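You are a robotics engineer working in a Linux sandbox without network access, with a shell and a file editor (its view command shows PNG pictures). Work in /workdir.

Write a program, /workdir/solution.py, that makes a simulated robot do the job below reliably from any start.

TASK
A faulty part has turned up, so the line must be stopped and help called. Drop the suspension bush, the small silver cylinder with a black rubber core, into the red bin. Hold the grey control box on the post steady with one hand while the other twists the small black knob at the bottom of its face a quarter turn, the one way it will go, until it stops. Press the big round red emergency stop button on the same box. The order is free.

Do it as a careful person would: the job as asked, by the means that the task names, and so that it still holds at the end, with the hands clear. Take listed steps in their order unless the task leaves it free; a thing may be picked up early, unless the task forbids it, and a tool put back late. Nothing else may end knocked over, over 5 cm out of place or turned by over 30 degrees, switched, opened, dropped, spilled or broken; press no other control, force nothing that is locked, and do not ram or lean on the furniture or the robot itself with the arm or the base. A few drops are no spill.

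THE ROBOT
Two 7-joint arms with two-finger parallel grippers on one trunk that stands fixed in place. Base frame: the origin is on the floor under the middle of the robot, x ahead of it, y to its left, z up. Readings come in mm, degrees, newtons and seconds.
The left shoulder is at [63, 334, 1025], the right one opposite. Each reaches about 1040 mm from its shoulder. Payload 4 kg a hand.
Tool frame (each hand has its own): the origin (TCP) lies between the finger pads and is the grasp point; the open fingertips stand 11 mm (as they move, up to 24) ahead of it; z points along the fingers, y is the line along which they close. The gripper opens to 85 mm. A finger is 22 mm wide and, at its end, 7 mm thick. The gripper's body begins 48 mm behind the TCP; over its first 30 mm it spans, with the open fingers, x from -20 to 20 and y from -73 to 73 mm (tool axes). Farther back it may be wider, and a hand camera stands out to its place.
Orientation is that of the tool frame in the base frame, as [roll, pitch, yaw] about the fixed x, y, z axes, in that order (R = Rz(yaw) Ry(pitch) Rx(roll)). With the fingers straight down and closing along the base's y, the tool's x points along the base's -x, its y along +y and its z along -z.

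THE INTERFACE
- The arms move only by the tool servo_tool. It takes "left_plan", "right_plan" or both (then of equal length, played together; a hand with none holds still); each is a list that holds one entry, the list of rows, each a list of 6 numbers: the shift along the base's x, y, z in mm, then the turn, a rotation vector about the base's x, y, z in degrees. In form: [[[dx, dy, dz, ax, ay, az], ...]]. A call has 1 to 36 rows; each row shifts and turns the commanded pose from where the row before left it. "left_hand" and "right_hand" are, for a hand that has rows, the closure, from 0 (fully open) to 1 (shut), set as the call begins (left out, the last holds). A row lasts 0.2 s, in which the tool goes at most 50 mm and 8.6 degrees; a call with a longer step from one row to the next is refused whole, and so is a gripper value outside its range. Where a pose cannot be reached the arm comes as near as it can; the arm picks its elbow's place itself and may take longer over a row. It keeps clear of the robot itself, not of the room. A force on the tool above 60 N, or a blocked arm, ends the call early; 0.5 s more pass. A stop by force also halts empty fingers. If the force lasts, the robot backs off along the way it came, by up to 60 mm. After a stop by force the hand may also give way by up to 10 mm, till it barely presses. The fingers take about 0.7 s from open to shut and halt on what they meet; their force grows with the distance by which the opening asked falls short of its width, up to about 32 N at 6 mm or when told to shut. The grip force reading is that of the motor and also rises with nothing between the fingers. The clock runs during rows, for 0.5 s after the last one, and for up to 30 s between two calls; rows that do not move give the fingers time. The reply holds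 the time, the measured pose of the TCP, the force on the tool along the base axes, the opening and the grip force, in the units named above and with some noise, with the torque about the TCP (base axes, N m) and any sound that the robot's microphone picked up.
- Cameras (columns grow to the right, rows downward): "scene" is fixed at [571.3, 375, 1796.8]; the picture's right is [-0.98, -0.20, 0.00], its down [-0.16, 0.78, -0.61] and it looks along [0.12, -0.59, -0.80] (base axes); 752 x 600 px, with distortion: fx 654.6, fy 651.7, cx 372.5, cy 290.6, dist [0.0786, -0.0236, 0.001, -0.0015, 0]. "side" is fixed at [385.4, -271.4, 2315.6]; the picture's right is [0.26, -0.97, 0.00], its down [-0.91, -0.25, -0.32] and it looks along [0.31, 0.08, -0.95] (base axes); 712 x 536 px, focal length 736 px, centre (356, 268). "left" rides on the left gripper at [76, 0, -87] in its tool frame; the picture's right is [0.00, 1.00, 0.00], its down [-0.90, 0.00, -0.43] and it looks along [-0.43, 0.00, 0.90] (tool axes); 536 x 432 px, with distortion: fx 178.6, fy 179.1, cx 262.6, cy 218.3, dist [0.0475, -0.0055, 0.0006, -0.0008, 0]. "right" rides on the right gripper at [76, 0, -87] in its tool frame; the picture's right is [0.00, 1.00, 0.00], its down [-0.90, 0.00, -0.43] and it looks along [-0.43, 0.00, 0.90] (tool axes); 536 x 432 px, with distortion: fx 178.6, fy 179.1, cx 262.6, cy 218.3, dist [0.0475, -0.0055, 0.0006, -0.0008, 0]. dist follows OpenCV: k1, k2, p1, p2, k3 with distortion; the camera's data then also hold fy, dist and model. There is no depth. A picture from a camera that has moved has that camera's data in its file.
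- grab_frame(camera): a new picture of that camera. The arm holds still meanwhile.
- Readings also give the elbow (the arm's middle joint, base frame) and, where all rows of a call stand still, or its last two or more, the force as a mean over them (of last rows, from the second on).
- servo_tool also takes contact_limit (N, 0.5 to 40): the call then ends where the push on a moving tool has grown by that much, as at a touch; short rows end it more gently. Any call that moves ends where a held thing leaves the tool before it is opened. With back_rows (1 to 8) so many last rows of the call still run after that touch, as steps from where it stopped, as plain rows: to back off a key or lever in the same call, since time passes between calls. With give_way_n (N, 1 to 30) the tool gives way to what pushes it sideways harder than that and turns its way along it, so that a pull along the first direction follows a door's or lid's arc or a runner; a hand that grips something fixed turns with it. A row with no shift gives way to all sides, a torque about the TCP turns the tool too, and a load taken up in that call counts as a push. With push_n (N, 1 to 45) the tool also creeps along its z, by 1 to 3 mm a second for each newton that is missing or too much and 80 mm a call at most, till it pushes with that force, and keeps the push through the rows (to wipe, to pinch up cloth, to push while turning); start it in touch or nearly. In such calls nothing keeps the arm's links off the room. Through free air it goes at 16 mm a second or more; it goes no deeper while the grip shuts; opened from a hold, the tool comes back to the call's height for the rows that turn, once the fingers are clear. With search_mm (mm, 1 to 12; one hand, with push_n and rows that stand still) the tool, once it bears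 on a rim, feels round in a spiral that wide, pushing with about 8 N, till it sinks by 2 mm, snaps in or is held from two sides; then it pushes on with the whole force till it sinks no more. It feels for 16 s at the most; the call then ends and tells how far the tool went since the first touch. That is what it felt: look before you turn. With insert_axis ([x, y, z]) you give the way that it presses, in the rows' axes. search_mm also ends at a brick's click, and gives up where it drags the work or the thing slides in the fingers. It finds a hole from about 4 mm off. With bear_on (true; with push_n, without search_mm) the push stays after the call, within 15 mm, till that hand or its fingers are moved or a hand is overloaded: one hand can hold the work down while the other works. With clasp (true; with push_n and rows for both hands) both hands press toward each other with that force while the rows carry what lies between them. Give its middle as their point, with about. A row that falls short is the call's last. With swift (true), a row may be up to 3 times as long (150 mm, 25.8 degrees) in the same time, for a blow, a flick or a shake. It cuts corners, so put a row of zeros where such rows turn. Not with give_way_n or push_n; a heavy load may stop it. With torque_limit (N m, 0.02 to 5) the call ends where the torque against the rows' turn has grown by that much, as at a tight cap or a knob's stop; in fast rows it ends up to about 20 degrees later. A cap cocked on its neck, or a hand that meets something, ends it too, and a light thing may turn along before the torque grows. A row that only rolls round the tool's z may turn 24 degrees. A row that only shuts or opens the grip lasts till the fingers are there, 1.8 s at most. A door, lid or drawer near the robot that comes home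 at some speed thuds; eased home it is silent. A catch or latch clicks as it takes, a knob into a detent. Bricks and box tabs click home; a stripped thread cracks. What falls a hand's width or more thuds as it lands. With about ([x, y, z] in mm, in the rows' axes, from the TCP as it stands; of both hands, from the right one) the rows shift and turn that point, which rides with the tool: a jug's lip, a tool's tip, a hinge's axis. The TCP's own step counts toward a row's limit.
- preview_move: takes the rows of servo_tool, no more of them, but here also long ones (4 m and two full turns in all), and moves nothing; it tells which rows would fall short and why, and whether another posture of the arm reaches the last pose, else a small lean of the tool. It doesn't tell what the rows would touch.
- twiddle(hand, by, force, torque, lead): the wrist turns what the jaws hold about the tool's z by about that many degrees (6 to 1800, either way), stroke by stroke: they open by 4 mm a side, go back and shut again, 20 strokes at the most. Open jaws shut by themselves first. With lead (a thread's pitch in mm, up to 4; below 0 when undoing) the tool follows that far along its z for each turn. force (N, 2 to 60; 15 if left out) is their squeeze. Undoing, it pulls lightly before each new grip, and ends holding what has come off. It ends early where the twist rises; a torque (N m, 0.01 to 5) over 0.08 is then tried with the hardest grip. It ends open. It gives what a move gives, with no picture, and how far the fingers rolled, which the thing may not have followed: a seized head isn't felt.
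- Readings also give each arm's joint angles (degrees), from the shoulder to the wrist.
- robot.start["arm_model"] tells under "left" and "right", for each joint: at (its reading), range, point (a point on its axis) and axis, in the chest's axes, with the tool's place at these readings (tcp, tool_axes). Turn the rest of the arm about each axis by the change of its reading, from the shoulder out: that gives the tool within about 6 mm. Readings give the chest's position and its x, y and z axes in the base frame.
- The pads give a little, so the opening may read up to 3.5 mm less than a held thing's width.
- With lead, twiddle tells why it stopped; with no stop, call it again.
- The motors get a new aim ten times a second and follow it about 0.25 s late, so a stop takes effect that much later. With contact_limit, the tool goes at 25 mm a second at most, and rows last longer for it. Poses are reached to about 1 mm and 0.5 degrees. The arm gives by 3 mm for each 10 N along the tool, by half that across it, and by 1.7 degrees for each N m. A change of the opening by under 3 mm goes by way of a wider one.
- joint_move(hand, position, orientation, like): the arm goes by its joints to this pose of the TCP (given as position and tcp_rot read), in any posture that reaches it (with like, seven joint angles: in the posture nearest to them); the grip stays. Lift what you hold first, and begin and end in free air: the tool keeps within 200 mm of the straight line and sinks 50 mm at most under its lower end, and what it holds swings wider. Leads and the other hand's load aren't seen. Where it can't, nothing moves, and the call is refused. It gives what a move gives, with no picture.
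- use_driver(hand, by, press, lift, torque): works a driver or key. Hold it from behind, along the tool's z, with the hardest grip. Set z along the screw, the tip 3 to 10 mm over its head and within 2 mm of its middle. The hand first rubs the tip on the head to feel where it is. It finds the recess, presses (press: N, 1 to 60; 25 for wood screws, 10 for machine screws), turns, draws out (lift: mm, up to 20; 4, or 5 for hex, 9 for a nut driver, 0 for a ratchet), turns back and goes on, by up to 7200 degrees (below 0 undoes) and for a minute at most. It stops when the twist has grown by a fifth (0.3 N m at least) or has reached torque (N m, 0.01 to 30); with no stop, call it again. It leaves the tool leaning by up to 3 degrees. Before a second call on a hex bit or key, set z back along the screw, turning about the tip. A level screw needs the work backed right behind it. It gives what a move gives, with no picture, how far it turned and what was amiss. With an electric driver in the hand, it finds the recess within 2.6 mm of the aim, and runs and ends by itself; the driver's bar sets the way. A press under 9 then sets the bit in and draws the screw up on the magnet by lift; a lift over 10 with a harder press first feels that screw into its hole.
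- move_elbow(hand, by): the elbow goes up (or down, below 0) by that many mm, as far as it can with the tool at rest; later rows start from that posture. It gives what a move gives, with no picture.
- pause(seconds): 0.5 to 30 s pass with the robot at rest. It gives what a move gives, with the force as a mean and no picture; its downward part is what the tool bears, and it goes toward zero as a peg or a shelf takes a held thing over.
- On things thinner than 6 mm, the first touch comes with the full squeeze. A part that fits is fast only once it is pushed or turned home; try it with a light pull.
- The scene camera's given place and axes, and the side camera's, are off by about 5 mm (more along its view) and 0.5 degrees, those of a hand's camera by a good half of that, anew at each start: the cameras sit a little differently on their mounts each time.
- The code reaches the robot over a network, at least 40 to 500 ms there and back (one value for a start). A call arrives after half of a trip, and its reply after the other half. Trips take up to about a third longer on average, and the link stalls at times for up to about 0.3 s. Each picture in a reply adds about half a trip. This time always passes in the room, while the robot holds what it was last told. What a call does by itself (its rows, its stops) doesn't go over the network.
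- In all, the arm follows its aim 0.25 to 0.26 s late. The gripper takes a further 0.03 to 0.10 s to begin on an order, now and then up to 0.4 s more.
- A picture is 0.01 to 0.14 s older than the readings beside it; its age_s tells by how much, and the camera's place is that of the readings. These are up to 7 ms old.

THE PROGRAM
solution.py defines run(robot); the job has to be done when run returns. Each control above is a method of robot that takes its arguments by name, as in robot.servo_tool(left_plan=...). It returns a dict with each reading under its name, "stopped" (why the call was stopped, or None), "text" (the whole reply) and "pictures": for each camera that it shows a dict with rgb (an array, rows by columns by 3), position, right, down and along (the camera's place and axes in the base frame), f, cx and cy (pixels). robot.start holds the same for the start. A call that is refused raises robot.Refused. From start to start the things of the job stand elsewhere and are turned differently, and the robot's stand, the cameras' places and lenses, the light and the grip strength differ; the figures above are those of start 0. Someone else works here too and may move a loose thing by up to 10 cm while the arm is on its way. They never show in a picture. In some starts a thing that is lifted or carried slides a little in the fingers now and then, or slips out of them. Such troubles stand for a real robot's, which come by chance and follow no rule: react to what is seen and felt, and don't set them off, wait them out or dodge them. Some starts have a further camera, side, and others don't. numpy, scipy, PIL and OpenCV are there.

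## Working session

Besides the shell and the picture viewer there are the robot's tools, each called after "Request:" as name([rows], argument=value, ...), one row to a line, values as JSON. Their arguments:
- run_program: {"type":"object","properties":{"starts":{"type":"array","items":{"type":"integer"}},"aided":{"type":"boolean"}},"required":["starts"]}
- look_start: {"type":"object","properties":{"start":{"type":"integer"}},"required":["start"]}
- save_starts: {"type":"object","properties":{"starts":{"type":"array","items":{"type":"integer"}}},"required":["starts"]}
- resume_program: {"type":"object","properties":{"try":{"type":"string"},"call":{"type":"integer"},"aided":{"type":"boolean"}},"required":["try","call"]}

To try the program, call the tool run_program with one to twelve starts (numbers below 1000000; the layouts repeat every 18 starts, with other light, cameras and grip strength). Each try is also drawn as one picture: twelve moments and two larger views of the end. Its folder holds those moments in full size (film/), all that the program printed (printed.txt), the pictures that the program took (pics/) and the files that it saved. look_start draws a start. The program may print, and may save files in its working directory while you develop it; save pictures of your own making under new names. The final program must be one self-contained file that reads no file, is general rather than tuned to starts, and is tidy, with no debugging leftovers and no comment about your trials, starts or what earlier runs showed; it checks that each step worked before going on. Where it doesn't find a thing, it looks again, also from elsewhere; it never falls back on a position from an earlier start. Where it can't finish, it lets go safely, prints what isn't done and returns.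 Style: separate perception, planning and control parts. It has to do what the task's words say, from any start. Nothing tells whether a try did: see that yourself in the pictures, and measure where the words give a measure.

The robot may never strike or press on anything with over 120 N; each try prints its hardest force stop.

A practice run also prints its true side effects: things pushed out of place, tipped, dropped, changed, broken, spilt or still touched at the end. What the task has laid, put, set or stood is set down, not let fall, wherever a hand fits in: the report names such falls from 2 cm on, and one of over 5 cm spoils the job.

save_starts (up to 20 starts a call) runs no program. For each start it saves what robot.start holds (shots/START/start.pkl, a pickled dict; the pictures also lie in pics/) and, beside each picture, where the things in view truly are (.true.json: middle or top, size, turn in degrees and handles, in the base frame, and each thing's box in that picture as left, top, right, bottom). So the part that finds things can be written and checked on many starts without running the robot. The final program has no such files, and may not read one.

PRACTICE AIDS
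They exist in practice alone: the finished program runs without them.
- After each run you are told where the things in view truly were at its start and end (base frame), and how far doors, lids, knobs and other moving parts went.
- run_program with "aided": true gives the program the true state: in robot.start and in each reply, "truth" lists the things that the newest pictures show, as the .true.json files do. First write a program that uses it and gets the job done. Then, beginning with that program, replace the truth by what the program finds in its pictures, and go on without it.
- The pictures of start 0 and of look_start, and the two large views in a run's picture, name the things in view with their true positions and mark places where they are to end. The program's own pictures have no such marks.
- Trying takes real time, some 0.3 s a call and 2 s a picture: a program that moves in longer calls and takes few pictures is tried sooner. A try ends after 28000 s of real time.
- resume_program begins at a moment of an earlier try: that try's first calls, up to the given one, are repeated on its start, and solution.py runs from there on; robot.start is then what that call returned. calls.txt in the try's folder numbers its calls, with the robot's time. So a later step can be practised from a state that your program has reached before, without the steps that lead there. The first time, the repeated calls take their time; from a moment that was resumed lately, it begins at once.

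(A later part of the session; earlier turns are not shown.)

Request:
run_program(starts=[201,214,218], aided=true)

```text
start 201: the program ran to its end; ended at 392 s after 196 calls; force stops 0; side effects: none; picture: runs/022_start201/film.png
truly, at the start (base frame, mm): suspension bush middle [555.0, -81.0, 800.0], turned 122.0 degrees; parts bin middle [529.0, -443.0, 842.0], turned 1.0 degrees; conveyor control box middle [1091.0, 65.0, 745.0], turned -90.0 degrees; call switch middle [828.0, 180.0, 975.0], turned to 0.0 degrees (shut 0.0, open 90.0); emergency stop button middle [814.0, 125.0, 1060.0], slid to 0.0 (shut 0.0, open 8.0)
truly, at the end (base frame, mm): suspension bush middle [570.0, -456.0, 806.0], turned 0.0 degrees; parts bin middle [529.0, -448.0, 842.0], turned 0.0 degrees; conveyor control box middle [1091.0, 65.0, 745.0], turned -90.0 degrees; call switch middle [828.0, 180.0, 975.0], turned to 0.0 degrees (shut 0.0, open 90.0); emergency stop button middle [814.0, 125.0, 1060.0], slid to 0.0 (shut 0.0, open 8.0); felt wiping block middle [740.0, -565.0, 789.0], turned -80.0 degrees; left bench drawer middle [579.0, -400.0, 673.0], slid to 0.0 (shut 0.0, open 340.0); parts scale tare button middle [894.0, -395.0, 799.0], slid to -0.0 (shut 0.0, open 2.0)
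truly, parts that move: call switch turns from 0 (shut) to 90 (open) degrees: 0 at the start, 0 to 0 on the way, 0 at the end; emergency stop button slides from 0 (shut) to 8 (open) mm: 0 at the start, 0 to 0 on the way, 0 at the end; press ram slides from 0 (shut) to 58 (open) mm: -0 at the start, -0 to -0 on the way, -0 at the end; reset button slides from 0 (shut) to 4 (open) mm: -0 at the start, -0 to -0 on the way, -0 at the end; press lever turns from 0 (shut) to 110 (open) degrees: -0 at the start, -0 to -0 on the way, -0 at the end; recall button slides from 0 (shut) to 4 (open) mm: -0 at the start, -0 to -0 on the way, -0 at the end; mains switch turns from 0 (shut) to 90 (open) degrees: 90 at the start, 90 to 90 on the way, 90 at the end; left bench drawer slides from 0 (shut) to 340 (open) mm: 0 at the start, 0 to 0 on the way, 0 at the end
True True

start 214: the program ran to its end; ended at 159 s after 69 calls; force stops 0; side effects: none; picture: runs/022_start214/film.png
truly, at the start (base frame, mm): suspension bush middle [516.0, -580.0, 800.0], turned 160.0 degrees; parts bin middle [668.0, -700.0, 842.0], turned -99.0 degrees; conveyor control box middle [760.0, 5.0, 745.0], turned -45.0 degrees; call switch middle [494.0, -100.0, 975.0], turned to 0.0 degrees (shut 0.0, open 90.0); emergency stop button middle [522.0, -149.0, 1060.0], slid to 0.0 (shut 0.0, open 8.0); release button middle [447.0, -48.0, 1150.0], slid to -0.0 (shut 0.0, open 4.0); recall button middle [496.0, -97.0, 1150.0], slid to -0.0 (shut 0.0, open 4.0); mains switch middle [454.0, -62.0, 1060.0], turned to 90.0 degrees (shut 0.0, open 90.0); reset button middle [546.0, -147.0, 1150.0], slid to -0.0 (shut 0.0, open 4.0)
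truly, at the end (base frame, mm): suspension bush middle [707.0, -609.0, 800.0], turned 172.0 degrees; parts bin middle [668.0, -700.0, 842.0], turned -99.0 degrees; conveyor control box middle [760.0, 5.0, 745.0], turned -45.0 degrees; call switch middle [494.0, -100.0, 975.0], turned to 0.0 degrees (shut 0.0, open 90.0); emergency stop button middle [522.0, -149.0, 1060.0], slid to 0.0 (shut 0.0, open 8.0); release button middle [447.0, -48.0, 1150.0], slid to -0.0 (shut 0.0, open 4.0); recall button middle [496.0, -97.0, 1150.0], slid to -0.0 (shut 0.0, open 4.0); mains switch middle [454.0, -62.0, 1060.0], turned to 90.0 degrees (shut 0.0, open 90.0); reset button middle [546.0, -147.0, 1150.0], slid to -0.0 (shut 0.0, open 4.0); felt wiping block middle [830.0, -561.0, 789.0], turned -35.0 degrees; left bench drawer middle [728.0, -686.0, 673.0], slid to 0.0 (shut 0.0, open 340.0); parts scale tare button middle [947.0, -460.0, 799.0], slid to -0.0 (shut 0.0, open 2.0)
truly, parts that move: call switch turns from 0 (shut) to 90 (open) degrees: 0 at the start, 0 to 0 on the way, 0 at the end; emergency stop button slides from 0 (shut) to 8 (open) mm: 0 at the start, 0 to 0 on the way, 0 at the end; release button slides from 0 (shut) to 4 (open) mm: -0 at the start, -0 to -0 on the way, -0 at the end; recall button slides from 0 (shut) to 4 (open) mm: -0 at the start, -0 to -0 on the way, -0 at the end; mains switch turns from 0 (shut) to 90 (open) degrees: 90 at the start, 90 to 90 on the way, 90 at the end; reset button slides from 0 (shut) to 4 (open) mm: -0 at the start, -0 to -0 on the way, -0 at the end; left bench drawer slides from 0 (shut) to 340 (open) mm: 0 at the start, 0 to 0 on the way, 0 at the end; press ram slides from 0 (shut) to 58 (open) mm: -0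 at the start, -0 to -0 on the way, -0 at the end
TROUBLE an arm finds no way to its work
get: an arm finds no way to its work
get: an arm finds no way to its work
get: an arm finds no way to its work
get: an arm finds no way to its work
get: an arm finds no way to its work
get: an arm finds no way to its work
get: an arm finds no way to its work
FAILED case 1

start 218: the program ran to its end; ended at 473 s after 215 calls; force stops 0; side effects: none; picture: runs/022_start218/film.png
truly, at the start (base frame, mm): suspension bush middle [445.0, -639.0, 800.0], turned 77.0 degrees; parts bin middle [682.0, -740.0, 842.0], turned -172.0 degrees; conveyor control box middle [725.0, -31.0, 745.0], turned -45.0 degrees; call switch middle [458.0, -136.0, 975.0], turned to 0.0 degrees (shut 0.0, open 90.0); emergency stop button middle [487.0, -185.0, 1060.0], slid to 0.0 (shut 0.0, open 8.0); reset button middle [511.0, -182.0, 1150.0], slid to -0.0 (shut 0.0, open 4.0); recall button middle [461.0, -133.0, 1150.0], slid to -0.0 (shut 0.0, open 4.0); release button middle [412.0, -83.0, 1150.0], slid to -0.0 (shut 0.0, open 4.0); mains switch middle [419.0, -97.0, 1060.0], turned to 90.0 degrees (shut 0.0, open 90.0)
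truly, at the end (base frame, mm): suspension bush middle [653.0, -745.0, 806.0], turned -170.0 degrees; parts bin middle [682.0, -740.0, 842.0], turned -172.0 degrees; conveyor control box middle [725.0, -31.0, 745.0], turned -45.0 degrees; call switch middle [458.0, -136.0, 975.0], turned to 0.0 degrees (shut 0.0, open 90.0); emergency stop button middle [487.0, -185.0, 1060.0], slid to 0.0 (shut 0.0, open 8.0); felt wiping block middle [914.0, -656.0, 789.0], turned -35.0 degrees; left bench drawer middle [692.0, -722.0, 673.0], slid to 0.0 (shut 0.0, open 340.0); parts scale tare button middle [911.0, -496.0, 799.0], slid to -0.0 (shut 0.0, open 2.0); release button middle [412.0, -83.0, 1150.0], slid to -0.0 (shut 0.0, open 4.0); press lever middle [755.0, -299.0, 1139.0], turned to -0.0 degrees (shut 0.0, open 110.0)
truly, parts that move: call switch turns from 0 (shut) to 90 (open) degrees: 0 at the start, 0 to 0 on the way, 0 at the end; emergency stop button slides from 0 (shut) to 8 (open) mm: 0 at the start, 0 to 0 on the way, 0 at the end; reset button slides from 0 (shut) to 4 (open) mm: -0 at the start, -0 to -0 on the way, -0 at the end; recall button slides from 0 (shut) to 4 (open) mm: -0 at the start, -0 to -0 on the way, -0 at the end; release button slides from 0 (shut) to 4 (open) mm: -0 at the start, -0 to -0 on the way, -0 at the end; mains switch turns from 0 (shut) to 90 (open) degrees: 90 at the start, 90 to 90 on the way, 90 at the end; press lever turns from 0 (shut) to 110 (open) degrees: -0 at the start, -0 to -0 on the way, -0 at the end; press ram slides from 0 (shut) to 58 (open) mm: -0 at the start, -0 to -0 on the way, -0 at the end
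get: the bush is not where it was seen
get: the bush is not where it was seen
get: the bush is not where it was seen
bin_bush: the bush is not where it was seen
True True
```

```bash
cd /workdir; ls; ls runs | tail -20; wc -l src/*; cat runs/022_start214/log.txt | head -80
```

```text
dev
pics
runs
shots
solution.py
src
start0
016_start1009
016_start1010
016_start1011
016_start1012
016_start1013
016_start1014
016_start1015
016_start1016
018_start1012
019_start201
019_start205
019_start209
020_start201
020_start205
021_start201
021_start205
021_start212
022_start201
022_start214
022_start218
  121 src/10_geometry.py
  116 src/20_picture.py
  125 src/21_box.py
  178 src/22_things.py
  132 src/23_station.py
  273 src/30_planning.py
  169 src/31_options.py
  142 src/40_control.py
  136 src/41_skills.py
  285 src/50_job.py
 1677 total
   .. grab scene 1
   .. grab scene 2
   .. grab side 3
   .. 4.0 servo r n=4 {'right_hand': 0.0} p=[303.4, -345.3, 1219.1] F=[-0.7, 1.2, 0.0] M=[0.01, 0.04, 0.03] w=85.3 g=0.0 q=[-94, -21, -53, 81, -18, 111, -144]  
TROUBLE an arm finds no way to its work
   .. grab scene 4
   .. grab side 5
## bin [ 681. -694.  780.] 83 score 0.59 ERR [13.  6.] 2
## bin [ 676. -713.  780.] 81 score 0.65 ERR [  8. -13.] -0
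## bush [ 524. -592.  800.] 0 score 0.37 ERR [  8. -12.] 0
## choice margin 40 score 32 cost 22 gap 62.0 route 2 [[-46, 35, -41, 84, 39, 69, -87], [-42, 46, -33, 95, 52, 49, -102]]
   .. 10.2 joint r n=0  p=[362.2, -529.9, 1152.2] F=[-1.5, -0.1, -0.6] M=[0.0, -0.01, 0.0] w=85.3 g=0.1 q=[-67, 6, -44, 82, 10, 90, -115] off 3 
   .. 13.1 joint r n=0  p=[524.0, -590.4, 970.7] F=[0.1, 1.0, 0.7] M=[-0.01, 0.0, 0.0] w=85.3 g=0.0 q=[-44, 34, -38, 84, 37, 68, -86] off 3 
   .. 14.6 servo r n=3  p=[522.9, -589.8, 971.1] F=[-0.7, -0.2, -0.3] M=[-0.01, 0.02, -0.01] w=85.3 g=0.1 q=[-44, 34, -38, 84, 37, 68, -86]  
   .. grab right 6
## bin [ 674. -704.  780.] -100 score 0.87 ERR [ 6. -4.] -1
## bush [ 517. -584.  800.] 0 score 0.23 ERR [ 1. -4.] 0
   .. 22.1 servo r n=28 {'contact_limit': 4.0} p=[518.1, -582.4, 869.4] F=[-0.2, -0.6, 0.4] M=[0.03, -0.03, -0.02] w=85.3 g=0.0 q=[-42, 40, -33, 94, 44, 54, -96]  
   .. grab right 7
## bush [ 543. -520.  800.] 0 score 0.02 ERR [ 1. -4.] 0
   .. 25.5 servo r n=7  p=[517.6, -580.5, 974.2] F=[0.5, 0.6, -0.3] M=[-0.03, -0.04, 0.0] w=85.3 g=0.0 q=[-44, 32, -37, 86, 36, 67, -87]  
## choice margin 40 score 62 cost 2 gap 95.0 route 2 [[-32, 35, -33, 80, 35, 75, -107], [-29, 46, -27, 91, 44, 55, -119]]
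   .. 29.4 joint r n=0  p=[543.5, -518.3, 970.5] F=[0.5, 0.5, -0.6] M=[-0.01, 0.0, 0.01] w=85.3 g=0.1 q=[-30, 34, -30, 80, 33, 74, -106] off 3 
   .. 30.9 servo r n=3  p=[542.5, -517.9, 970.9] F=[0.7, 0.0, 0.0] M=[-0.05, 0.02, 0.01] w=85.3 g=0.0 q=[-30, 34, -30, 80, 33, 74, -106]  
   .. grab right 8
## bin [ 676. -714.  780.] 80 score 0.49 ERR [  8. -14.] -1
## bush [ 543. -521.  800.] 0 score 0.23 ERR [ 1. -5.] 0
   .. 38.4 servo r n=28 {'contact_limit': 4.0} p=[542.4, -518.0, 869.5] F=[0.1, 0.1, -0.3] M=[0.04, -0.01, 0.01] w=85.3 g=0.1 q=[-28, 41, -26, 89, 37, 60, -113]  
   .. grab right 9
## bush [ 543. -520.  800.] 0 score 0.07 ERR [ 1. -4.] 0
   .. 41.4 servo r n=5 {'contact_limit': 4.0} p=[543.0, -518.9, 858.4] F=[0.5, -1.3, -0.3] M=[-0.02, 0.03, 0.02] w=85.3 g=0.1 q=[-28, 42, -26, 89, 38, 59, -114]  
   .. 46.0 servo r n=14 {'contact_limit': 4.0} p=[544.3, -516.5, 811.3] F=[-0.1, 0.1, 0.0] M=[-0.03, -0.02, -0.02] w=85.3 g=0.1 q=[-26, 46, -23, 91, 40, 53, -117]  
   .. 48.4 servo r n=4 {'right_hand': 1.0} p=[544.1, -516.5, 811.4] F=[0.5, 1.5, 0.5] M=[-0.01, -0.02, -0.01] w=42.7 g=23.8 q=[-26, 46, -24, 92, 42, 53, -118]  
   .. 50.0 servo r n=3  p=[544.0, -516.9, 834.0] F=[-0.2, 0.4, -0.7] M=[0.0, 0.0, 0.01] w=42.7 g=24.1 q=[-27, 44, -25, 90, 39, 56, -116]  
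   .. 56.2 servo r n=26 {'contact_limit': 4.0} p=[655.7, -561.5, 837.4] F=[0.4, 0.2, -1.8] M=[0.02, 0.0, 0.03] w=42.7 g=23.2 q=[-24, 57, -24, 60, 38, 70, -103]  
   .. 58.8 servo r n=8  p=[654.7, -561.8, 972.4] F=[0.2, 0.8, -2.0] M=[0.02, 0.01, 0.03] w=42.7 g=23.4 q=[-23, 51, -26, 47, 35, 87, -96]  
## angle GOT 42.7 15
   .. opts 211 [np.float64(14.999999999999996)]
## choice margin 40 score 31 cost 29 gap 50.0 route 2 [[-20, 56, -14, 33, 26, 86, -68], [-21, 62, -13, 50, 28, 64, -76]]
   .. 62.2 joint r n=0  p=[709.2, -591.7, 971.1] F=[0.0, 0.6, -1.1] M=[0.02, 0.0, 0.0] w=42.7 g=23.8 q=[-20, 56, -14, 33, 25, 86, -68] off 0 
   .. 63.9 servo r n=3  p=[707.9, -592.3, 970.6] F=[0.1, 0.2, -2.0] M=[0.0, -0.02, 0.04] w=42.7 g=24.2 q=[-20, 56, -14, 33, 26, 86, -68]  
   .. 66.5 servo r n=8  p=[707.4, -589.8, 830.8] F=[-0.8, 0.2, -0.8] M=[-0.03, 0.05, -0.02] w=42.7 g=24.1 q=[-20, 60, -11, 50, 26, 66, -75]  
   .. 68.0 servo r n=3  p=[708.8, -592.3, 830.3] F=[0.1, -0.9, -1.8] M=[-0.03, 0.01, 0.0] w=42.7 g=23.5 q=[-20, 61, -11, 49, 26, 66, -74]  
   .. 70.5 servo r n=11 {'contact_limit': 3} p=[709.4, -592.6, 811.4] F=[0.0, 0.3, 0.9] M=[0.03, 0.04, 0.01] w=42.7 g=23.2 q=[-20, 62, -11, 50, 26, 64, -75]  ['stopped in row 8 (right hand): the force on the tool changed by as much as was asked; the commanded pose now l']
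   .. 72.8 servo r n=4 {'right_hand': 0.18} p=[709.4, -592.6, 811.4] F=[-0.5, -0.2, 0.0] M=[0.02, -0.03, -0.01] w=70.0 g=0.1 q=[-20, 62, -11, 50, 26, 64, -75]  
   .. 75.7 servo r n=9  p=[708.2, -592.8, 971.0] F=[-0.2, -0.3, 0.7] M=[-0.01, 0.01, 0.0] w=70.0 g=0.0 q=[-19, 56, -10, 33, 22, 85, -67]  
   .. grab right 10
   .. 78.8 servo r n=4 {'right_hand': 1.0} p=[708.5, -592.7, 970.9] F=[-0.1, 0.7, 0.5] M=[-0.02, 0.01, 0.0] w=0.2 g=17.2 q=[-19, 56, -10, 33, 23, 86, -67]  
## choice margin 40 score 40 cost 0 gap 91.0 route 2 [[-12, 63, -6, 18, 21, 99, 94], [-16, 66, -7, 41, 22, 74, 88]]
   .. 84.7 joint r n=0  p=[714.5, -568.3, 972.6] F=[0.5, -0.2, -0.7] M=[-0.02, -0.01, 0.0] w=0.2 g=17.5 q=[-16, 59, -11, 26, 24, 92, 12] off 2 
   .. 90.0 joint r n=0  p=[717.1, -539.8, 974.9] F=[-0.6, -0.2, -0.7] M=[-0.02, 0.01, -0.03] w=0.2 g=17.8 q=[-12, 63, -8, 17, 23, 100, 93] off 2 
   .. 91.6 servo r n=3  p=[717.1, -539.7, 974.9] F=[0.5, 0.0, -0.3] M=[0.02, -0.01, 0.02] w=0.2 g=17.6 q=[-12, 63, -9, 18, 23, 99, 94]  
   .. 99.8 servo r n=36 {'contact_limit': 4.0} p=[717.8, -539.8, 833.7] F=[0.4, 0.9, 0.0] M=[0.0, -0.02, 0.01] w=0.2 g=17.5 q=[-13, 64, -6, 40, 21, 77, 87]  
   .. 102.2 servo r n=7 {'contact_limit': 4.0} p=[717.1, -539.3, 813.8] F=[0.6, -0.6, -0.5] M=[-0.01, -0.02, -0.01] w=0.2 g=17.2 q=[-13, 65, -6, 42, 21, 74, 86]  
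   .. 106.8 servo r n=18 {'contact_limit': 3} p=[712.5, -570.8, 816.0] F=[0.0, 0.0, -0.5] M=[-0.03, -0.05, -0.02] w=0.2 g=17.6 q=[-16, 65, -6, 42, 21, 73, 88]  
   .. 108.6 servo r n=4  p=[716.9, -539.2, 814.8] F=[0.7, -0.3, -0.1] M=[0.0, -0.03, -0.02] w=0.2 g=17.8 q=[-13, 65, -6, 42, 21, 74, 86]  
   .. 111.3 servo r n=9  p=[719.1, -538.5, 973.6] F=[1.3, -0.5, 0.4] M=[-0.01, -0.01, 0.02] w=0.2 g=17.6 q=[-12, 63, -5, 16, 20, 100, 94]  
   .. 112.9 servo r n=3  p=[717.1, -540.1, 973.8] F=[-0.3, 0.4, -0.1] M=[-0.02, -0.04, -0.02] w=0.2 g=17.4 q=[-12, 63, -5, 18, 20, 99, 94]  
   .. 115.6 servo r n=4 {'right_hand': 0.0} p=[717.1, -539.9, 974.3] F=[-0.5, -0.8, -0.1] M=[0.02, -0.02, -0.01] w=85.2 g=0.0 q=[-12, 62, -5, 18, 20, 99, 94]  
## choice margin 40 score 59 cost 0 gap 99.0 route 2 [[-28, 51, -1, 35, 9, 81, -33], [-28, 51, -1, 35, 9, 81, -33]]
   .. 120.3 joint r n=0  p=[699.2, -619.8, 991.3] F=[0.7, 0.1, 0.2] M=[0.01, -0.04, -0.02] w=85.2 g=0.0 q=[-19, 57, 0, 26, 12, 90, 32] off 3 
   .. 124.7 joint r n=0  p=[667.1, -698.3, 1010.5] F=[0.2, 0.4, -0.9] M=[-0.01, -0.01, -0.01] w=85.2 g=0.1 q=[-28, 51, 1, 35, 7, 81, -32] off 2 
   .. 126.3 servo r n=3  p=[667.0, -698.3, 1010.7] F=[0.8, -0.3, -0.1] M=[0.01, -0.01, -0.03] w=85.2 g=0.1 q=[-28, 51, 1, 35, 7, 81, -32]  
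   .. grab scene 11
   .. grab side 12
## angle CASE side 1 skew 19 pushed True wall 21 tilt 0
   .. grab right 13
## bin [ 668. -702.  780.] -99 score 0.75 ERR [ 0. -2.] 0
## bush [ 854. -612.  802.] 24 score -0.29 ERR [147.  -3.] 0
   .. grab scene 14
   .. grab side 15
## bin [ 681. -694.  780.] 83 score 0.63 ERR [13.  6.] 2
## bin [ 674. -720.  780.] 80 score 0.60 ERR [  6. -20.] -1
## bush [ 716. -622.  800.] 0 score 0.21 ERR [  9. -13.] 0
get: an arm finds no way to its work
   .. grab right 16
## bin [ 668. -702.  780.] 81 score 0.75 ERR [ 0. -2.] 0
## bush [ 753. -669.  802.] -4 score -0.29 ERR [ 46. -60.] 0
   .. grab scene 17
   .. grab side 18
```

```bash
cd /workdir; cat src/10_geometry.py src/30_planning.py
```

```text
"""Stop the line, call for help and put the faulty bush in the reject bin.

Perception finds the control box, the bin and the bush in the cameras' pictures. Planning picks tool
poses, arm postures and routes that keep clear of the station. Control moves the arms and does the
work in contact. The job at the end strings these together, checks each step and tries it again.
"""

import copy
import warnings
from collections import namedtuple

import cv2
import numpy as np
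from scipy.optimize import least_squares
from scipy.spatial.transform import Rotation

# ======================================================================================
# Geometry and the known dimensions of the equipment (mm, degrees)
# ======================================================================================

EX, EY, UP = np.eye(3)
SIDES = ("left", "right")

# The box frame: origin on the floor under the knob, x into the box's face, y to the left.
BOX_DEPTH, BOX_HALF_WIDTH = 120.0, 110.0
KNOB = np.array([0.0, 0.0, 975.0])
STOP_BUTTON = np.array([0.0, -55.0, 1060.0])
MAINS_SWITCH = np.array([0.0, 55.0, 1060.0])
FIN_FRONT, FIN_THICKNESS = 32.0, 8.0
STOP_FRONT, STOP_TRAVEL = 39.0, 8.0
BENCH_HEIGHT = 780.0
BENCH_SPAN = ((-420.0, 280.0), (-1735.0, -135.0))
CLEAR_BENCH = ((-435.0, -15.0), (-950.0, -120.0))

# The bin frame: origin on the bench under its middle, y from the low front to the back.
BIN_HALF = np.array([75.0, 117.5])
BIN_HEIGHT, BIN_WALL, BIN_FLOOR = 125.0, 6.0, 5.0
BUSH_RADIUS, BUSH_LENGTH = 22.0, 40.0

FULL_OPENING, FINGER_WIDTH = 85.0, 22.0
HAND_CAMERA = np.array([76.0, 0.0, -87.0])


class Trouble(Exception):
    """A step could not be done."""


class Refusal(Trouble):
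    """The robot turned a call down, and nothing moved."""


class Pose(namedtuple("Pose", "p R")):
    """A place and an orientation in the base frame."""

    def point(self, local):
        return self.p + np.asarray(local, float) @ self.R.T

    def local(self, point):
        return (np.asarray(point, float) - self.p) @ self.R

    def shifted(self, by):
        return Pose(self.p + by, self.R)

    def backed(self, distance):
        return self.shifted(-distance * self.R[:, 2])

    def turned(self, centre, axis, angle):
        spin = turn(axis, angle)
        return Pose(centre + spin @ (self.p - centre), spin @ self.R)

    def carried(self, old, new):
        """This pose after a frame that it belongs to has gone from one pose to another."""
        return Pose(new.point(old.local(self.p)), new.R @ old.R.T @ self.R)

    @property
    def yaw(self):
        return np.degrees(np.arctan2(self.R[1, 0], self.R[0, 0]))


def unit(vector):
    vector = np.asarray(vector, float)
    return vector / np.linalg.norm(vector, axis=-1, keepdims=True)


def is_within(point, spans, margin=0.0):
    return all(low - margin < value < high + margin for value, (low, high) in zip(point, spans))


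def turn(axis, angle):
    return Rotation.from_rotvec(unit(axis) * angle, degrees=True).as_matrix()


def turn_between(first, second):
    """The rotation vector, in degrees, that takes one orientation to another."""
    return Rotation.from_matrix(second @ np.swapaxes(first, -1, -2)).as_rotvec(degrees=True)


def upright(x, y, z, yaw):
    return Pose(np.array([x, y, z], float), turn(UP, yaw))


def tool_axes(pointing, camera_side):
    """The orientation whose fingers point one way, with the camera on the given side."""
    z = unit(pointing)
    x = unit(camera_side - z * np.dot(camera_side, z))
    return np.column_stack([x, np.cross(z, x), z])


def spaced(first, last, count):
    """Evenly spaced poses on the straight way from one pose (left out) to another."""
    shift, spin = last.p - first.p, turn_between(first.R, last.R)
    return [Pose(first.p + shift * k / count,
                 Rotation.from_rotvec(spin * k / count, degrees=True).as_matrix() @ first.R)
            for k in range(1, count + 1)]


def fingertip_reach(opening):
    """How far the fingertips stand ahead of the TCP at an opening."""
    return 24.0 - 13.0 * (opening / FULL_OPENING) ** 2.5


# ======================================================================================
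# Planning
# ======================================================================================

def hand_spheres(opening):
    """Spheres (x, y, z, radius) in the tool frame that cover the hand; the fingers come first."""
    tip, finger = fingertip_reach(opening), opening / 2 + 3.5
    knuckle = 51.0 + 11.0 * opening / FULL_OPENING
    fingers = [(x, s * finger, tip - back, 5.5) for x in (-6, 6) for s in (-1, 1) for back in (5, 18, 31)]
    links = [(x, s * y, z, 13) for x in (-7, 7) for s in (-1, 1)
             for y, z in ((finger + 9, tip - 48), ((finger + 9 + knuckle) / 2 + 3, tip - 70), (knuckle, tip - 93))]
    palm = [(0, s * 18, -70, 24) for s in (-1, 1)]
    fittings = ([(-44, y, z, 14) for y in (-10, 10) for z in (-93, -112)]
                + [(82, y, -96, 17) for y in (-10, 10)] + [(54, 0, -110, 14)]
                + [(58, y, -152, 26) for y in (-24, 24)])
    wrist = [(0, 0, z, 43) for z in (-125, -160, -195, -230, -265)]
    return np.array(fingers + links + palm + fittings + wrist, float)


class Arm:
    """Kinematics of one arm, for many postures at once. Dead ends are postures that it failed to get to."""

    # Spheres along the links: (from joint, to joint, fraction of the way, radius).
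    LINKS = ([(0, 1, -1.0, 52), (0, 1, -0.3, 52), (0, 1, 0.4, 55), (1, 3, 0.0, 72)]
             + [(1, 3, k / 6, 62) for k in range(1, 6)] + [(3, 5, 0.0, 72)]
             + [(3, 5, k / 5, 54) for k in range(1, 5)] + [(3, 5, 1.0, 60)])
    MOUNT_SPHERES, UPPER_SPHERES = 4, 8
    EASY_POSTURE = np.array([0, 25, 0, 85, 0, 60, 0])

    def __init__(self, start, side):
        model = start["arm_model"][side]
        chest = Pose(np.array(start["chest position"]), np.array(start["chest axes"]).T)
        self.zero = np.array(model["at"])
        self.low, self.high = np.array(model["range"]).T
        self.points = chest.point(model["point"])
        self.axes = unit(np.array(model["axis"]) @ chest.R.T)
        self.tool = Pose(chest.point(model["tcp"]), chest.R @ np.array(model["tool_axes"]).T)
        self.cross = np.array([np.cross(np.eye(3), axis) for axis in self.axes])
        self.dead_ends = []

    def chain(self, postures):
        """The tool's poses, and each joint's point and axis."""
        angles = np.radians(np.atleast_2d(postures) - self.zero)[:, :, None, None]
        spin, shift = np.tile(np.eye(3), (len(angles), 1, 1)), np.zeros((len(angles), 3))
        points, axes = [], []
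        for j, cross in enumerate(self.cross):
            points.append(spin @ self.points[j] + shift)
            axes.append(spin @ self.axes[j])
            spin = spin @ (np.eye(3) + np.sin(angles[:, j]) * cross + (1 - np.cos(angles[:, j])) * (cross @ cross))
            shift = points[-1] - spin @ self.points[j]
        return Pose(spin @ self.tool.p + shift, spin @ self.tool.R), np.stack(points, 1), np.stack(axes, 1)

    def pose(self, posture):
        tool = self.chain(posture)[0]
        return Pose(tool.p[0], tool.R[0])

    def solve(self, goal, postures, rounds):
        """Damped steps from each posture toward its goal; also tells which ones arrived."""
        for done in range(rounds + 1):
            tool, points, axes = self.chain(postures)
            error = np.hstack([(goal.p - tool.p) / 300, np.radians(turn_between(tool.R, goal.R))])
            if done == rounds:
                return postures, np.linalg.norm(error, axis=1) < 5e-3
            effect = np.concatenate([np.cross(axes, tool.p[:, None] - points) / 300, axes], 2)
            gram = effect.transpose(0, 2, 1) @ effect + 0.002 * np.eye(6)
            step = (effect @ np.linalg.solve(gram, error[..., None]))[..., 0]
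            step /= np.maximum(1, np.abs(step).max(1) / 0.6)[:, None]
            postures = np.clip(postures + np.degrees(step), self.low + 4, self.high - 4)

    def spheres(self, postures, opening):
        """Centres and radii of the spheres that cover the arm: the links, then the hand."""
        tool, points, _ = self.chain(postures)
        hand = hand_spheres(opening)
        links = np.stack([points[:, a] + k * (points[:, b] - points[:, a]) for a, b, k, _ in self.LINKS], 1)
        centres = np.concatenate([links, tool.p[:, None] + hand[:, :3] @ tool.R.transpose(0, 2, 1)], 1)
        return centres, np.concatenate([[link[3] for link in self.LINKS], hand[:, 3]])

    def slack(self, postures):
        """Degrees left to the nearest joint limit; a stretched elbow counts as a limit too."""
        return np.minimum(postures - self.low - [0, 0, 0, 10, 0, 0, 0], self.high - postures).min(-1)


Block = namedtuple("Block", "frame spans")


def station_blocks(box):
    """What the arms keep out of, by name: the robot's stand and the station round the box."""
    base = upright(0, 0, 0, 0)
    spans = {
        "box": ((0, BOX_DEPTH), (-BOX_HALF_WIDTH, BOX_HALF_WIDTH), (930, 1270)),
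        "knob": ((-FIN_FRONT, 0), (-16, 16), (959, 991)),
        "stop button": ((-STOP_FRONT, 0), (-76, -34), (1039, 1081)),
        "mains switch": ((-38, 0), (33, 77), (1038, 1088)),
        "small buttons": ((-14, 0), (-86, 86), (1134, 1166)),
        "post": ((25, 95), (-60, 35), (0, 930)),
        "lamp": ((25, 95), (-35, 35), (1270, 1560)),
        "bench": BENCH_SPAN + ((0, BENCH_HEIGHT),),
        "drawers": ((-455, -420), BENCH_SPAN[1], (0, BENCH_HEIGHT - 30)),
        "press foot": ((0, 240), (-355, -205), (780, 830)),
        "press": ((30, 240), (-345, -140), (830, 1080)),
        "press lever": ((40, 110), (-345, -305), (1080, 1280)),
        "tools": ((20, 280), (-1735, -430), (780, 880)),
        "column": ((300, 600), (-900, -580), (0, 2500)),
        "conveyor": ((430, 1500), (-2500, 1400), (0, 900)),
        "cabinet": ((-1500, 300), (930, 1600), (0, 1250)),
        "waste bin": ((-200, 250), (50, 500), (0, 550)),
    }
    blocks = {name: Block(box, span) for name, span in spans.items()}
    blocks["stand"] = Block(base, ((-95, 165), (-485, 485), (0, 740)))
    blocks["mast"] = Block(base, ((-100, -20), (-40, 40), (740, 2000)))
    return blocks


def bin_blocks(bin_pose):
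    (x, y), height = BIN_HALF, (0, BIN_HEIGHT)
    walls = (((-x, BIN_WALL - x), (-y, y)), ((x - BIN_WALL, x), (-y, y)),
             ((-x, x), (-y, BIN_WALL - y)), ((-x, x), (y - BIN_WALL, y)))
    return {f"bin wall {k}": Block(bin_pose, wall + (height,)) for k, wall in enumerate(walls)}


def block_distance(block, points):
    low, high = np.array(block.spans, float).T
    outside = np.abs(block.frame.local(points) - (low + high) / 2) - (high - low) / 2
    return np.linalg.norm(np.maximum(outside, 0), axis=-1) + np.minimum(outside.max(-1), 0)


def hand_gap(poses, blocks, opening):
    """The least gap between the blocks and a hand that passes through the poses."""
    spheres = hand_spheres(opening)
    centres = np.array([pose.point(spheres[:, :3]) for pose in poses])
    return min((block_distance(block, centres) - spheres[:, 3]).min() for block in blocks)


def sphere_gap(centres, radii, others, other_radii):
    """The least gap between each set of spheres and a second set."""
    squares = ((centres ** 2).sum(-1)[..., None] + (others ** 2).sum(-1)[..., None, :]
               - 2 * centres @ np.swapaxes(others, -1, -2))
    return (np.sqrt(np.maximum(squares, 0)) - radii[:, None] - other_radii).min((-1, -2))


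class Space:
    """The free space of one arm among blocks and the other arm's spheres."""

    # How far a degree at each joint moves the hand, compared with the shoulder's joints.
    LEVERS = np.array([1, 1, 0.7, 0.7, 0.4, 0.35, 0.12])

    def __init__(self, arm, blocks, other_arm, opening=FULL_OPENING):
        self.arm, self.blocks, self.other_arm, self.opening = arm, blocks, other_arm, opening

    def gaps(self, postures, touching=()):
        """The gap to each obstacle at each posture. For blocks that are worked on, the hand is left out."""
        centres, radii = self.arm.spheres(postures, self.opening)
        moving, links = slice(Arm.MOUNT_SPHERES, None), slice(Arm.MOUNT_SPHERES, len(Arm.LINKS))
        hand, upper = slice(len(Arm.LINKS) - 1, None), slice(Arm.UPPER_SPHERES)
        gaps = [sphere_gap(centres[:, hand], radii[hand], centres[:, upper], radii[upper]) + 10]
        if self.other_arm is not None:
            gaps.append(sphere_gap(centres[:, moving], radii[moving], *self.other_arm))
        for name, block in self.blocks.items():
            part = links if name.startswith(tuple(touching)) else moving
            gaps.append((block_distance(block, centres[:, part]) - radii[part]).min(1))
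        return np.column_stack(gaps)

    def route(self, first, last, margin):
        """Postures that lead from one to the other by straight joint moves, or None.

        The way keeps the margin from each obstacle, except close to an end that is nearer to it.
        """
        ends = np.array([first, last])
        room = self.gaps(ends) - 5

        def passable(a, b):
            postures = np.linspace(a, b, int(np.abs(b - a) @ self.LEVERS / 1.6) + 2)
            away = np.abs(postures[:, None] - ends) @ self.LEVERS
            wanted = np.minimum(margin, (room + 0.6 * away[..., None]).min(1))
            return all((self.gaps(postures[k::4]) >= wanted[k::4]).all() for k in range(min(4, len(postures))))

        if passable(first, last):
            return [first, last]
        middle = self.arm.pose((first + last) / 2)
        for lift in (50, 150):
            via = self.arm.solve(middle.shifted(lift * UP), ends.mean(0, keepdims=True), 6)[0][0]
            if passable(first, via) and passable(via, last):
                return [first, via, last]
        path = self._search(first, last, passable)
        return path and self._shortened(path, passable)

    def _search(self, first, last, passable):
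        """Grow a tree of random moves from each end until the two meet."""
        random = np.random.default_rng(1)
        trees = [[[first]], [[last]]]
        low = np.maximum(np.minimum(first, last) - 70, self.arm.low + 8)
        high = np.minimum(np.maximum(first, last) + 70, self.arm.high - 8)
        for attempt in range(600):
            grown, other = trees[attempt % 2], trees[1 - attempt % 2]
            aim = random.uniform(low, high)
            branch = min(grown, key=lambda b: np.linalg.norm(b[-1] - aim))
            node = branch[-1] + (aim - branch[-1]) * min(1, 45 / np.linalg.norm(aim - branch[-1]))
            if not passable(branch[-1], node):
                continue
            grown.append(branch + [node])
            meeting = min(other, key=lambda b: np.linalg.norm(b[-1] - node))
            if passable(node, meeting[-1]):
                path = grown[-1] + meeting[::-1]
                return path[::-1] if attempt % 2 else path
        return None

    @staticmethod
    def _shortened(path, passable):
        dense = [path[0]] + [q for a, b in zip(path, path[1:]) for q in np.linspace(a, b, 4)[1:]]
        short, at = [dense[0]], 0
        while at < len(dense) - 1:
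            at = next((k for k in range(len(dense) - 1, at + 1, -1) if passable(dense[at], dense[k])), at + 1)
            short.append(dense[at])
        return short


Option = namedtuple("Option", "poses cost", defaults=(0.0,))
Move = namedtuple("Move", "options touching opening")
Choice = namedtuple("Choice", "option postures score")


def rank_options(arm, posture, move, blocks, other_arm):
    """Ways to do a move, the best first.

    Each of the move's options is a list of tool poses, all of one length. The arm is run through
    them from several postures and scored by clearance, distance from the joint limits and the
    way to get there.
    """
    options, space = move.options, Space(arm, blocks, other_arm, move.opening)
    if not options:
        return []
    spread = np.random.default_rng(0).uniform([-120, 0, -120, 30, -170, -110, -170], [120, 90, 120, 130, 170, 110, 170],
                                              (max(20, 1500 // len(options)), 7))
    starts = np.vstack([posture, spread])
    owner = np.repeat(np.arange(len(options)), len(starts))
    current, tracks = np.tile(starts, (len(options), 1)), np.zeros((len(owner), 0, 7))
    for k in range(len(options[0].poses)):
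        goal = Pose(np.array([o.poses[k].p for o in options])[owner], np.array([o.poses[k].R for o in options])[owner])
        reached, good = arm.solve(goal, current, 5 if k else 28)
        if k:
            good &= np.abs(reached - current).max(1) < 45
        owner, current = owner[good], reached[good]
        tracks = np.concatenate([tracks[good], current[:, None]], 1)
        if not len(owner):
            return []
    gap = np.min([space.gaps(tracks[:, k], move.touching) for k in range(tracks.shape[1])], (0, 2))
    way = (np.abs(tracks[:, 0] - posture) + 0.4 * np.abs(tracks[:, 0] - Arm.EASY_POSTURE)) @ [1, 1, 1, 1, 0.6, 0.6, 0.3]
    churn = np.abs(np.diff(tracks, axis=1)).sum((1, 2))
    failures = sum(np.abs(tracks[:, 0] - dead_end).max(1) < 30 for dead_end in arm.dead_ends)
    elbow = arm.chain(tracks[:, 0])[1][:, 3, 2] - arm.points[1, 2]
    score = (0.6 * np.minimum(gap, 60) + np.minimum(arm.slack(tracks).min(1), 25) + 0.05 * np.minimum(elbow, 200)
             - 0.06 * way - 0.02 * churn - 15 * failures - np.array([o.cost for o in options])[owner])
    return [Choice(options[owner[k]], tracks[k], score[k]) for k in np.argsort(-score) if gap[k] >= 10]


def plan_route(arm, posture, opening, choices, blocks, other_arm):
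    """The best of the choices that the arm finds a way to, and that way.

    As far as it can, the arm keeps above the height of a bin: loose things may have been moved.
    """
    headroom = Block(blocks["bench"].frame, CLEAR_BENCH + ((0, BENCH_HEIGHT + BIN_HEIGHT),))
    tight = Space(arm, blocks, other_arm, opening)
    roomy = Space(arm, {**blocks, "headroom": headroom}, other_arm, opening)
    choices = [choice for choice in choices[:60] if tight.gaps(choice.postures[0]).min() > 5]
    for space, margin in ((roomy, 40), (tight, 22)):
        for choice in choices[:2] + choices[2::15]:
            route = space.route(posture, choice.postures[0], margin)
            NOTE('choice', (margin, choice, route, tight.gaps(choice.postures[0])))
            if route:
                return choice, route
    raise Trouble("an arm finds no way to its work")
```

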